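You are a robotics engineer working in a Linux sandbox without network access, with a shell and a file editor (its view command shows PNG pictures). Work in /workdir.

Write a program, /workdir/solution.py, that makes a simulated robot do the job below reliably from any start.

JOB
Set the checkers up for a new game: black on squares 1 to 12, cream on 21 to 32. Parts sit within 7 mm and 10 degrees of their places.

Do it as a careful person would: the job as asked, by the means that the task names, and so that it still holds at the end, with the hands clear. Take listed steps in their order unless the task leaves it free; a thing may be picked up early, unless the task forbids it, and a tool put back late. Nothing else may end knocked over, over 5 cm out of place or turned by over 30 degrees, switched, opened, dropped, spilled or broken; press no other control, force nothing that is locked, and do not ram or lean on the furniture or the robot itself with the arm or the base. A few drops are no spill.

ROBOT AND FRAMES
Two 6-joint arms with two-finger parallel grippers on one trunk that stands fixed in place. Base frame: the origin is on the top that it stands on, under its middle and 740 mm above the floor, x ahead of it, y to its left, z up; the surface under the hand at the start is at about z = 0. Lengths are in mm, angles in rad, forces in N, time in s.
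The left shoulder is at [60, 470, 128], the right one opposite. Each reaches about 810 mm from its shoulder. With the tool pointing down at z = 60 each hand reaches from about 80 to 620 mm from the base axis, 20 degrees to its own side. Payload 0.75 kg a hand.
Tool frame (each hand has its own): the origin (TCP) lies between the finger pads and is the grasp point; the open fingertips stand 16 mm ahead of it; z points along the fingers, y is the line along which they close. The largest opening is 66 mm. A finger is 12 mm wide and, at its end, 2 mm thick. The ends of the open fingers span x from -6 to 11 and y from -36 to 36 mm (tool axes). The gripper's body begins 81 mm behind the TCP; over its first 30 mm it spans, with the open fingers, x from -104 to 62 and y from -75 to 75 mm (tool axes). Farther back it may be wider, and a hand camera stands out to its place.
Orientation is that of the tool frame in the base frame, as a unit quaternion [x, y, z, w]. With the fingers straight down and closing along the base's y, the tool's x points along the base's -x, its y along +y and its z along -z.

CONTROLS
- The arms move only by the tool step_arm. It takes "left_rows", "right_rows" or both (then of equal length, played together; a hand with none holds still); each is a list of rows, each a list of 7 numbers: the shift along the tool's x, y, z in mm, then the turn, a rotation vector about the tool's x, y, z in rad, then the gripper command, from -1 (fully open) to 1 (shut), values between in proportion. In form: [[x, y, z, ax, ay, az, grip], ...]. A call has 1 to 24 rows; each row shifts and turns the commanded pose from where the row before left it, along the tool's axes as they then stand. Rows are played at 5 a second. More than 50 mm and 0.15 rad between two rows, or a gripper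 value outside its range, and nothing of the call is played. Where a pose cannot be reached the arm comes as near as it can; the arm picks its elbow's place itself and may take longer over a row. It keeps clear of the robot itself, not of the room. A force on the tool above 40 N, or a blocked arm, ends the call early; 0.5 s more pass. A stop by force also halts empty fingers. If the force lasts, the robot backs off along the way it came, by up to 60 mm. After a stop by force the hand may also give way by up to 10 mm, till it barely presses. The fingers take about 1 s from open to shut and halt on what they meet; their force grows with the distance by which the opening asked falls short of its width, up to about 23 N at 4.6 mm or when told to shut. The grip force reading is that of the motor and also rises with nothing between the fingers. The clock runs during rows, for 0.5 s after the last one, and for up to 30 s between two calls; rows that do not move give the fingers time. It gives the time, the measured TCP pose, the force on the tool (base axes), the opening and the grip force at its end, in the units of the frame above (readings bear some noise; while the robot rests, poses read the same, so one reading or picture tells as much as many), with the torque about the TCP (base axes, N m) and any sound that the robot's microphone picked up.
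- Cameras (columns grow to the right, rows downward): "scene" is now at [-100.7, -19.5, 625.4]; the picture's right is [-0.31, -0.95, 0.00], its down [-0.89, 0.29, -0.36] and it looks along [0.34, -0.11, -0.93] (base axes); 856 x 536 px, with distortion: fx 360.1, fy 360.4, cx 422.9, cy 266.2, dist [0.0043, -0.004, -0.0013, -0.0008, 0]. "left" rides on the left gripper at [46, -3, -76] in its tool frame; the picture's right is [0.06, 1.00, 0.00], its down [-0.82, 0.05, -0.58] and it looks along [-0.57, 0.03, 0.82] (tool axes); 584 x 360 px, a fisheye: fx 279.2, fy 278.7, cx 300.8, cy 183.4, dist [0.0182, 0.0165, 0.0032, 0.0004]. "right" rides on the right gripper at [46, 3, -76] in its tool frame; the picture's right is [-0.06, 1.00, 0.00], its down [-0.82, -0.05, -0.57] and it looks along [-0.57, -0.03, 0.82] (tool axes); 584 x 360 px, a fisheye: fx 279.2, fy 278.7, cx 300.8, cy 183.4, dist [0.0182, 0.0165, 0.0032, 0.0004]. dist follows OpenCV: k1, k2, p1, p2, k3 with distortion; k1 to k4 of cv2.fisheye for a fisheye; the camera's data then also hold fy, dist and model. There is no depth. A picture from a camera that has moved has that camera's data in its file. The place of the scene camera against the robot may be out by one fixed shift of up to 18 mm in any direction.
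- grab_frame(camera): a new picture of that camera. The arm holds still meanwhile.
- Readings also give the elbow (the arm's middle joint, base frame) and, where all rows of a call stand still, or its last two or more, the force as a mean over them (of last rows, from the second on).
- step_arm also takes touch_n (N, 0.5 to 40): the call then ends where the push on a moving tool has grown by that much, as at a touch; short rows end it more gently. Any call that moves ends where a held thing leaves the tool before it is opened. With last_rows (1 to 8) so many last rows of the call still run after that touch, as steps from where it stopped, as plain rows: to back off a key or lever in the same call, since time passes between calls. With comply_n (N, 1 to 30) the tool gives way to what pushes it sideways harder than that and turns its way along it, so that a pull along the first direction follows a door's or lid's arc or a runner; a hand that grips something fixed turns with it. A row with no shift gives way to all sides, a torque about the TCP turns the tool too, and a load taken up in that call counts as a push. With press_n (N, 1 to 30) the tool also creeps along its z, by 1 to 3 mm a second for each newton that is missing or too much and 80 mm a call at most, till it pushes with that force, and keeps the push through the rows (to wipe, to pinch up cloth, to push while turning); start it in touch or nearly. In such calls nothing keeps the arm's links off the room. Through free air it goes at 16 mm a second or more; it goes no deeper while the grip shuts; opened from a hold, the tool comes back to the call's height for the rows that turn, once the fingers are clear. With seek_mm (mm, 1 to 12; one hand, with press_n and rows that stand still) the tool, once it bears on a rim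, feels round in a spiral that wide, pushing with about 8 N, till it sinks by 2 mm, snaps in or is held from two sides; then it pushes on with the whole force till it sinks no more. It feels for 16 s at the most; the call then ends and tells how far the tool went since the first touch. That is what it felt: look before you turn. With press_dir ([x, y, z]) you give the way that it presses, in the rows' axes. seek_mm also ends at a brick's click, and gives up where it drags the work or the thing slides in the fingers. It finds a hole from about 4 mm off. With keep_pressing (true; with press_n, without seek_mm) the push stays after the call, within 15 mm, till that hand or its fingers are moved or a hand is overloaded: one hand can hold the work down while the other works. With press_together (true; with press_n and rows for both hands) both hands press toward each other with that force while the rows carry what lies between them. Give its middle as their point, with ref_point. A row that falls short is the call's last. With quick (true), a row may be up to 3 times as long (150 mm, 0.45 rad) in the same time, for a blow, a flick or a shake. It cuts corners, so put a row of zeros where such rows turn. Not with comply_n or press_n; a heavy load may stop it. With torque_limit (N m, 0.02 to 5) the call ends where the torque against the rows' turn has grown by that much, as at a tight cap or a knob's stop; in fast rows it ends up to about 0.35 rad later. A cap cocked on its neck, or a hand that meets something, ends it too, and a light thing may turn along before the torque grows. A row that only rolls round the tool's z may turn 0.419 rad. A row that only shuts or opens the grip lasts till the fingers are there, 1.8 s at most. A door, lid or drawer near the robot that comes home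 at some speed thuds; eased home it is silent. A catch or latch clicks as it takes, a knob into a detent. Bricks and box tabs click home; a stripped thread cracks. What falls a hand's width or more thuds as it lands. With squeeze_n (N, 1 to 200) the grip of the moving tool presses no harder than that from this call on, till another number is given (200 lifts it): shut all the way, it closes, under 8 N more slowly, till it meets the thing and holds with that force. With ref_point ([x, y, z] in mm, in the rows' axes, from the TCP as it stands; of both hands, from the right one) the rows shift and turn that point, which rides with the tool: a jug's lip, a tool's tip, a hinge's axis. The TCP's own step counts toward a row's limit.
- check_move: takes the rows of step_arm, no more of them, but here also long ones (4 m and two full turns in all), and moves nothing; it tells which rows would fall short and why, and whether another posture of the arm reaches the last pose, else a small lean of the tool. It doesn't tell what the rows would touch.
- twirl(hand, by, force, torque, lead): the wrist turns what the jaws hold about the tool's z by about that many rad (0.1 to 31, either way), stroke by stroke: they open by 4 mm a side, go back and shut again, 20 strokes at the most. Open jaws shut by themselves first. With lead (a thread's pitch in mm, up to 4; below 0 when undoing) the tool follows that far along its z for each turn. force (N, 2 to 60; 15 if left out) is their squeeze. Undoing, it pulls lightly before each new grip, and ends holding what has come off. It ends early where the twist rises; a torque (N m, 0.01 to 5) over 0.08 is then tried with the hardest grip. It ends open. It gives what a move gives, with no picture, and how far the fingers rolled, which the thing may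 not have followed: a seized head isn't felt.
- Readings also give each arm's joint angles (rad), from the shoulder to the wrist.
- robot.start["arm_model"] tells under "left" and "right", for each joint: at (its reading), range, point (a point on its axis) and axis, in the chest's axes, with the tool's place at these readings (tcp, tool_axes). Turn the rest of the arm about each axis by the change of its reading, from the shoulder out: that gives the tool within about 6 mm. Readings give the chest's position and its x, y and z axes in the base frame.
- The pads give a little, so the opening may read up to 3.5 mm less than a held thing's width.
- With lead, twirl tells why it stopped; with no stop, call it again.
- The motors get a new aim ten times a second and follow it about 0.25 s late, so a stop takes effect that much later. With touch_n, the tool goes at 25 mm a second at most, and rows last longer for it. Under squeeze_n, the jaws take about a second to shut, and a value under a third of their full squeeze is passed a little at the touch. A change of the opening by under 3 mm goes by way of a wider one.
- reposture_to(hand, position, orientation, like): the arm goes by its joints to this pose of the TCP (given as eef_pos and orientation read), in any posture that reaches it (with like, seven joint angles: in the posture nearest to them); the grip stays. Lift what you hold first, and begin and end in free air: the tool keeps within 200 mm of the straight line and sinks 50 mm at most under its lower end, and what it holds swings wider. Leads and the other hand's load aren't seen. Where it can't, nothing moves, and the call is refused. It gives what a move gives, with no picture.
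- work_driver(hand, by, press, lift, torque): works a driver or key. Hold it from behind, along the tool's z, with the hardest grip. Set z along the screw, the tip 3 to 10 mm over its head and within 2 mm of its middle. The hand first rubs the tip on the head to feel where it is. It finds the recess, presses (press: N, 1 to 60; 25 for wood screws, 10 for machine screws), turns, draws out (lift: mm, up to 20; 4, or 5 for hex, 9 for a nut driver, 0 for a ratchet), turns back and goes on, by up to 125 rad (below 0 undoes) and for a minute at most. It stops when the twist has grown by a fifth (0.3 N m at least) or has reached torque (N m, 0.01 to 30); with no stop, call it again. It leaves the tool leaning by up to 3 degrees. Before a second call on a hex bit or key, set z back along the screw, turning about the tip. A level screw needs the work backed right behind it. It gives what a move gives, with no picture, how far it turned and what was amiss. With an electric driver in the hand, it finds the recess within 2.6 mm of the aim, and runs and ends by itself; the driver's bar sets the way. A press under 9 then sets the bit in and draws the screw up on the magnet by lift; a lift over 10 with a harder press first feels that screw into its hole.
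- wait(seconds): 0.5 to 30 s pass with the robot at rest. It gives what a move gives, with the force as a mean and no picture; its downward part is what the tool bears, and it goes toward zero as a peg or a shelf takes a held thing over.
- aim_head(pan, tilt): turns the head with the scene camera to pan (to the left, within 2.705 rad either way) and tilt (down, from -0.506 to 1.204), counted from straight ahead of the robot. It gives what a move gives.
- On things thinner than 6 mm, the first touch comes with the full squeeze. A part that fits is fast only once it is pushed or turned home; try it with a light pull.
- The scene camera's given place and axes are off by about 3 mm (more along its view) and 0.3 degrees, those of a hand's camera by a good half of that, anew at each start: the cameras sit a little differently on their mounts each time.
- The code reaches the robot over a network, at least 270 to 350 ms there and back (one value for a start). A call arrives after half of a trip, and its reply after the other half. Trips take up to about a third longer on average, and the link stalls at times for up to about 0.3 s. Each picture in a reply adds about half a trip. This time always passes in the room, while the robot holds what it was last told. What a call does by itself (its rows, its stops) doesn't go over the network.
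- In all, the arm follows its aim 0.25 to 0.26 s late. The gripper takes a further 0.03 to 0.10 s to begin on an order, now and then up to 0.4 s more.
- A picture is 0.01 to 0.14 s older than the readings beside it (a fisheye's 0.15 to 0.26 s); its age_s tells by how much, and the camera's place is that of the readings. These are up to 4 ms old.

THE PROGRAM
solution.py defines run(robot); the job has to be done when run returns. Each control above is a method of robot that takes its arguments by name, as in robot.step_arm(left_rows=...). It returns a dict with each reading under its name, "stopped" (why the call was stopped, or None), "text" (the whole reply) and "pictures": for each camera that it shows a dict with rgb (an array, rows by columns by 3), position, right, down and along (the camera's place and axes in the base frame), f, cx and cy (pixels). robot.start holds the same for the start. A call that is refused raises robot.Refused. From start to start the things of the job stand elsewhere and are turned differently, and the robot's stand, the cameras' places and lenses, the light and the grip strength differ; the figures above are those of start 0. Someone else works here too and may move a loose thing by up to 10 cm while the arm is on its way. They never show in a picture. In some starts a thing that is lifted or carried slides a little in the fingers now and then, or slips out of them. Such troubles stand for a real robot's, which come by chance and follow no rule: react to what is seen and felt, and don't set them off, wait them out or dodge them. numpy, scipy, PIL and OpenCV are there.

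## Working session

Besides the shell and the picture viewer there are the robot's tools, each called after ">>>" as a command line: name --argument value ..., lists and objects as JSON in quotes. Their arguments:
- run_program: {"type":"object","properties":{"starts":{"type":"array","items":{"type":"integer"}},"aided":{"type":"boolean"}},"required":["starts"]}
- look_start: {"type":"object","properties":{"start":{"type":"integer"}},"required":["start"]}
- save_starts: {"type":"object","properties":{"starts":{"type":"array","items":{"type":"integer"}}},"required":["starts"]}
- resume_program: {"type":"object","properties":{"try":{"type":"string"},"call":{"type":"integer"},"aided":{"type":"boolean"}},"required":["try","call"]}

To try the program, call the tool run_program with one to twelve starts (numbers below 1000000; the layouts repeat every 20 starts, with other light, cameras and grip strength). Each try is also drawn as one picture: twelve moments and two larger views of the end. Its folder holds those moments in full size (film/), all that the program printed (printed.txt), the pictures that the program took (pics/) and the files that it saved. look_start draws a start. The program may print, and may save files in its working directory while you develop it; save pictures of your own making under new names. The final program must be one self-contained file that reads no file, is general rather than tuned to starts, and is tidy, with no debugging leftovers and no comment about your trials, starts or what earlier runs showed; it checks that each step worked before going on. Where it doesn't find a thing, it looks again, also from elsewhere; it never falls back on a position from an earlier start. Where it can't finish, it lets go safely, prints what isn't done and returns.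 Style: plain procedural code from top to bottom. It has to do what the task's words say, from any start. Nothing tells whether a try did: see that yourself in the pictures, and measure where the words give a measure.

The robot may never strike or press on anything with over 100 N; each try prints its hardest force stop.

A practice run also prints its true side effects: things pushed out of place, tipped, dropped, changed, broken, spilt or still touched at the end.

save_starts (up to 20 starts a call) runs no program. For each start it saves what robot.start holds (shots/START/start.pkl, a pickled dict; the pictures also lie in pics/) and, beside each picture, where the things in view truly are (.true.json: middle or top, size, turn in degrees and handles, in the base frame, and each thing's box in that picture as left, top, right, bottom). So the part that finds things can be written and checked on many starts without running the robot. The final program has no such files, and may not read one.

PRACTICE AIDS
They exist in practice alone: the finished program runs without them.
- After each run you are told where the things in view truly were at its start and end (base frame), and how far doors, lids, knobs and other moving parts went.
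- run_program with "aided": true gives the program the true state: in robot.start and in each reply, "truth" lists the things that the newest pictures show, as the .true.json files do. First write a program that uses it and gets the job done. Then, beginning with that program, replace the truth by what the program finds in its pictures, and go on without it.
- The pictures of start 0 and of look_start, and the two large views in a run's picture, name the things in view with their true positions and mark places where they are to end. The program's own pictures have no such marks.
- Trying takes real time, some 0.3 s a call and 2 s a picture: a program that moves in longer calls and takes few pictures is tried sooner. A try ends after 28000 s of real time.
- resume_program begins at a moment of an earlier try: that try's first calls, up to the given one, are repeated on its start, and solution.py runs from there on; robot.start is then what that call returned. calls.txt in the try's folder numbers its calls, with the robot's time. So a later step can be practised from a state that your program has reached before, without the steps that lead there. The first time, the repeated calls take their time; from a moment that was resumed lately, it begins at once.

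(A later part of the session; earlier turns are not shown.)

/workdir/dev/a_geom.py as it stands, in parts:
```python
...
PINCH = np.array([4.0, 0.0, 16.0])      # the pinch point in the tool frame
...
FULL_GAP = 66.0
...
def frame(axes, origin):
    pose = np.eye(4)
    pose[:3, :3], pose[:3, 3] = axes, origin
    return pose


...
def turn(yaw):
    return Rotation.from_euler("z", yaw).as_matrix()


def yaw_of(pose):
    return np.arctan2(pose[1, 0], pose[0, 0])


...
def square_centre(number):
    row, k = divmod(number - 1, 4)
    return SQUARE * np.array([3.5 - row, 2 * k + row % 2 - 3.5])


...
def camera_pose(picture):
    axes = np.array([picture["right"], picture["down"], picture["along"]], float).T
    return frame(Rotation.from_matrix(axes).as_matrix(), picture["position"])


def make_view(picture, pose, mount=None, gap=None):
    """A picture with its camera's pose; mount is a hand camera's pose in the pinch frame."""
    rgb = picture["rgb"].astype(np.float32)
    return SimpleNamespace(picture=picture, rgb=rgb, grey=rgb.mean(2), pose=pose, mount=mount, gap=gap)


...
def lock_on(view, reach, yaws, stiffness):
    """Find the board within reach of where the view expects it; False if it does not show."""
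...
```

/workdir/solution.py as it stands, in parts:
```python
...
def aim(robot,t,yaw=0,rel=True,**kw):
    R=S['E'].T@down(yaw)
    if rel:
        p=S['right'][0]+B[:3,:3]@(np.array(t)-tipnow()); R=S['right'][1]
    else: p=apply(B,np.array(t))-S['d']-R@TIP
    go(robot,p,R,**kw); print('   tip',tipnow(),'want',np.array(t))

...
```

View /tmp/a.png

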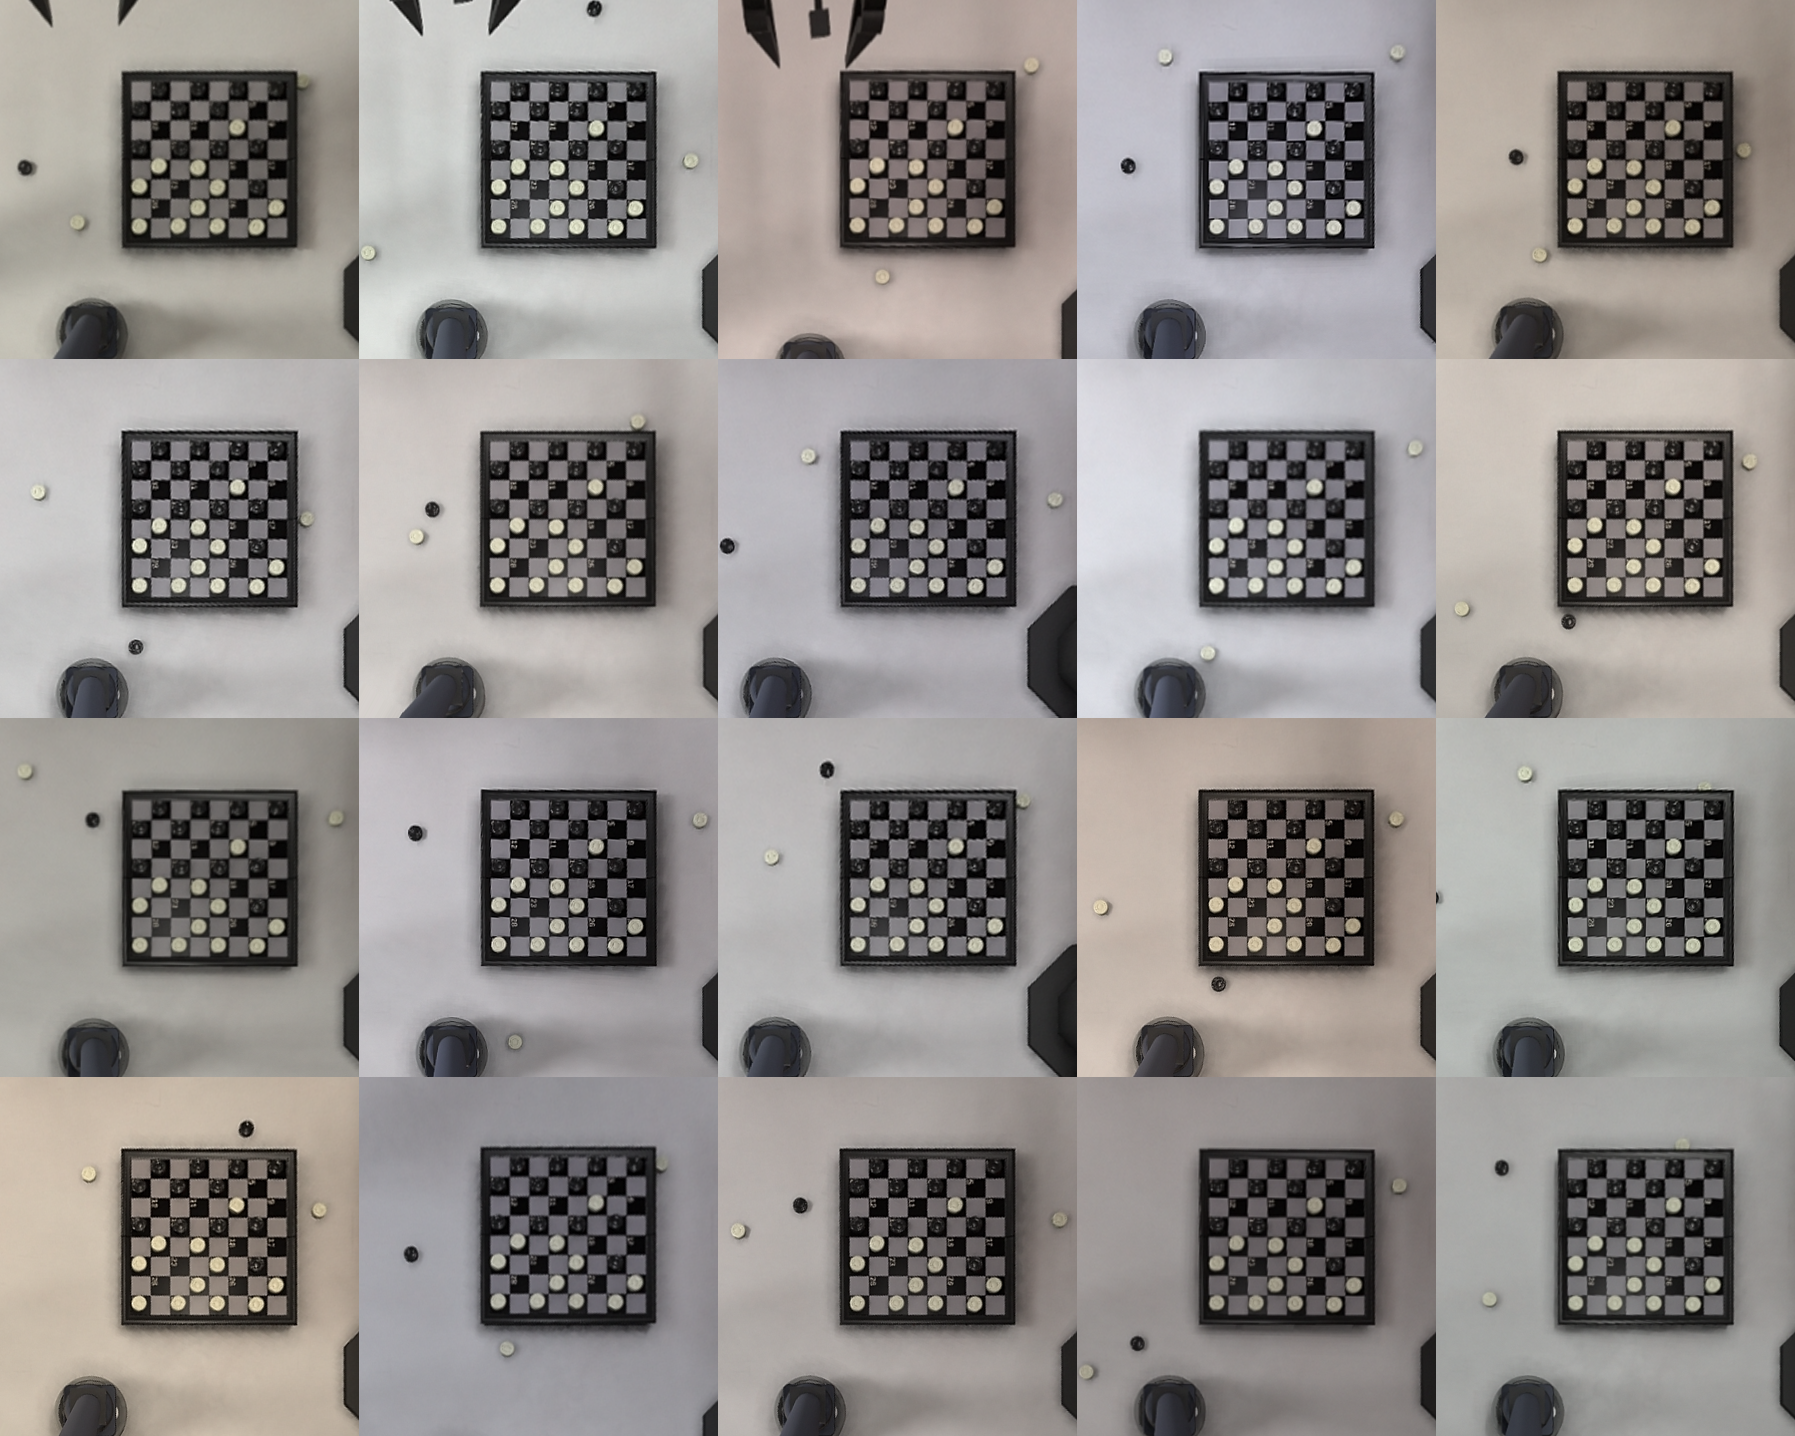

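```bash
cd /workdir; cat > dev/exp2.py <<'E'

import pickle
np.set_printoptions(suppress=True,precision=2,linewidth=200)
LOG=[]
DOWN=np.diag([-1.0,1.0,-1.0])
def tool_pose(reply,side):
    return frame(Rotation.from_quat(reply[side+'_orientation']).as_matrix(),reply[side+'_eef_pos'])
def read_pose(bot):
    return tool_pose(bot.reply,bot.side)@frame(np.eye(3),PINCH)
def hand_pose(bot):
    read=read_pose(bot)
    return np.linalg.inv(bot.board)@frame(bot.twist@read[:3,:3],read[:3,3]+bot.shift)
def rows_between(start,goal,gap,stride):
    spin=Rotation.from_matrix(start[:3,:3].T@goal[:3,:3]).as_rotvec()
    way=goal[:3,3]-start[:3,3]
    n=int(max(1,np.ceil(np.linalg.norm(way)/stride),np.ceil(np.linalg.norm(spin)/0.12)))
    return [[*map(float,way@start[:3,:3]@Rotation.from_rotvec(spin*i/n).as_matrix()/n),*map(float,spin/n),1-2*gap/FULL_GAP] for i in range(n)]
def drive(bot,goal,stride=30,rest=1,**kw):
    rows=rows_between(bot.aim,goal,bot.gap,stride)+rest*rows_between(goal,goal,bot.gap,1)
    for i in range(0,len(rows),24):
        bot.reply=bot.robot.step_arm(**{bot.side+'_rows':rows[i:i+24]},**kw)
    bot.aim=goal
    if bot.reply['stopped'] or 'short' in bot.reply['text']: print('STOP',bot.reply['text'])
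def move_to(bot,xyz,yaw=0,pitch=0,**kw):
    pose=bot.board@frame(turn(yaw)@DOWN@Rotation.from_euler('y',-pitch).as_matrix(),xyz)
    drive(bot,frame(bot.twist.T@pose[:3,:3],pose[:3,3]-bot.shift)@frame(np.eye(3),-PINCH),**kw)
def nudge(bot,d,**kw):
    drive(bot,frame(bot.aim[:3,:3],bot.aim[:3,3]+bot.board[:3,:3]@np.array(d,float)),**kw)
def look(bot,tag,reach=40):
    r=bot.robot.grab_frame(camera=bot.side)
    pic=r['pictures'][bot.side]
    prior=hand_pose(bot)@bot.mount
    view=make_view(pic,prior,bot.mount,bot.reply[bot.side+'_finger_gap'])
    ok=lock_on(view,reach,np.radians([-7.5,-5,-2.5,0,2.5,5,7.5]),10)
    if ok:
        true=bot.board@view.pose@np.linalg.inv(bot.mount); read=read_pose(bot)
        bot.shift=true[:3,3]-read[:3,3]; bot.twist=true[:3,:3]@read[:3,:3].T
    print(tag,ok,view.quality,'at',hand_pose(bot)[:3,3],'shift',bot.shift,'twist',np.degrees(Rotation.from_matrix(bot.twist).as_rotvec()))
    LOG.append(dict(tag=tag,pic=pic,prior=prior,pose=view.pose,ok=ok,mount=bot.mount,gap=view.gap,truth=r.get('truth'),board=bot.board))
    return view
def run(robot):
    st=robot.start
    bot=SimpleNamespace(robot=robot,reply=st,side='left',gap=66,twist=np.eye(3),shift=np.zeros(3))
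    bot.aim=tool_pose(st,'left')
    drive(bot,frame(DOWN,[330,430,250]))
    bot.side='right'; bot.aim=tool_pose(bot.reply,'right')
    bot.mount=np.linalg.inv(tool_pose(st,'right')@frame(np.eye(3),PINCH))@camera_pose(st['pictures']['right'])
    pic=st['pictures']['scene']
    v=make_view(pic,np.linalg.inv(frame(np.eye(3),[300,0,18]))@camera_pose(pic))
    lock_on(v,450,np.radians(np.arange(-90,90,2.5)+1),2000)
    B=camera_pose(pic)@np.linalg.inv(v.pose)
    bot.board=frame(turn(yaw_of(B)),[B[0,3],B[1,3],18])
    move_to(bot,[-70,0,220]); look(bot,'over',60)
    for x,y in ((-110,60),(-20,60),(70,60),(70,-60),(-20,-60),(-110,-60)):
        move_to(bot,[x,y,150]); look(bot,'high')
    for x,y in ((-85,-50),(-85,50),(-10,50),(-10,-50),(65,-50),(65,50)):
        move_to(bot,[x,y,100]); look(bot,'low')
    move_to(bot,[100,0,150],pitch=0.25); look(bot,'far')
    move_to(bot,[160,-170,100]); look(bot,'tips')
    bot.gap=36
    move_to(bot,[160,-170,100],rest=3); look(bot,'tips')
    move_to(bot,[60,-170,40]); look(bot,'side')
    move_to(bot,[*square_centre(13),40]); look(bot,'hover')
    move_to(bot,[*square_centre(18),30]); look(bot,'hover')
    for h in (15,6):
        nudge(bot,np.array([*square_centre(18),h])-hand_pose(bot)[:3,3],stride=4)
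    look(bot,'near')
    nudge(bot,[0,0,-14],stride=1,touch_n=6,rest=0)
    print('touch',bot.reply['stopped'],bot.reply['right_contact_force'],hand_pose(bot)[:3,3],bot.reply['time'])
    look(bot,'touch')
    for i in range(2):
        bot.reply=robot.wait(seconds=0.5); print(bot.reply['right_mean force'],hand_pose(bot)[:3,3])
    bot.aim=tool_pose(bot.reply,'right')
    nudge(bot,[0,0,50]); print('after',(bot.aim[:3,3]-tool_pose(bot.reply,'right')[:3,3]))
    look(bot,'up')
    pickle.dump(LOG,open('log.pkl','wb'))
E
cat dev/a_geom.py dev/exp2.py > solution.py
```

```text
(no output)
```

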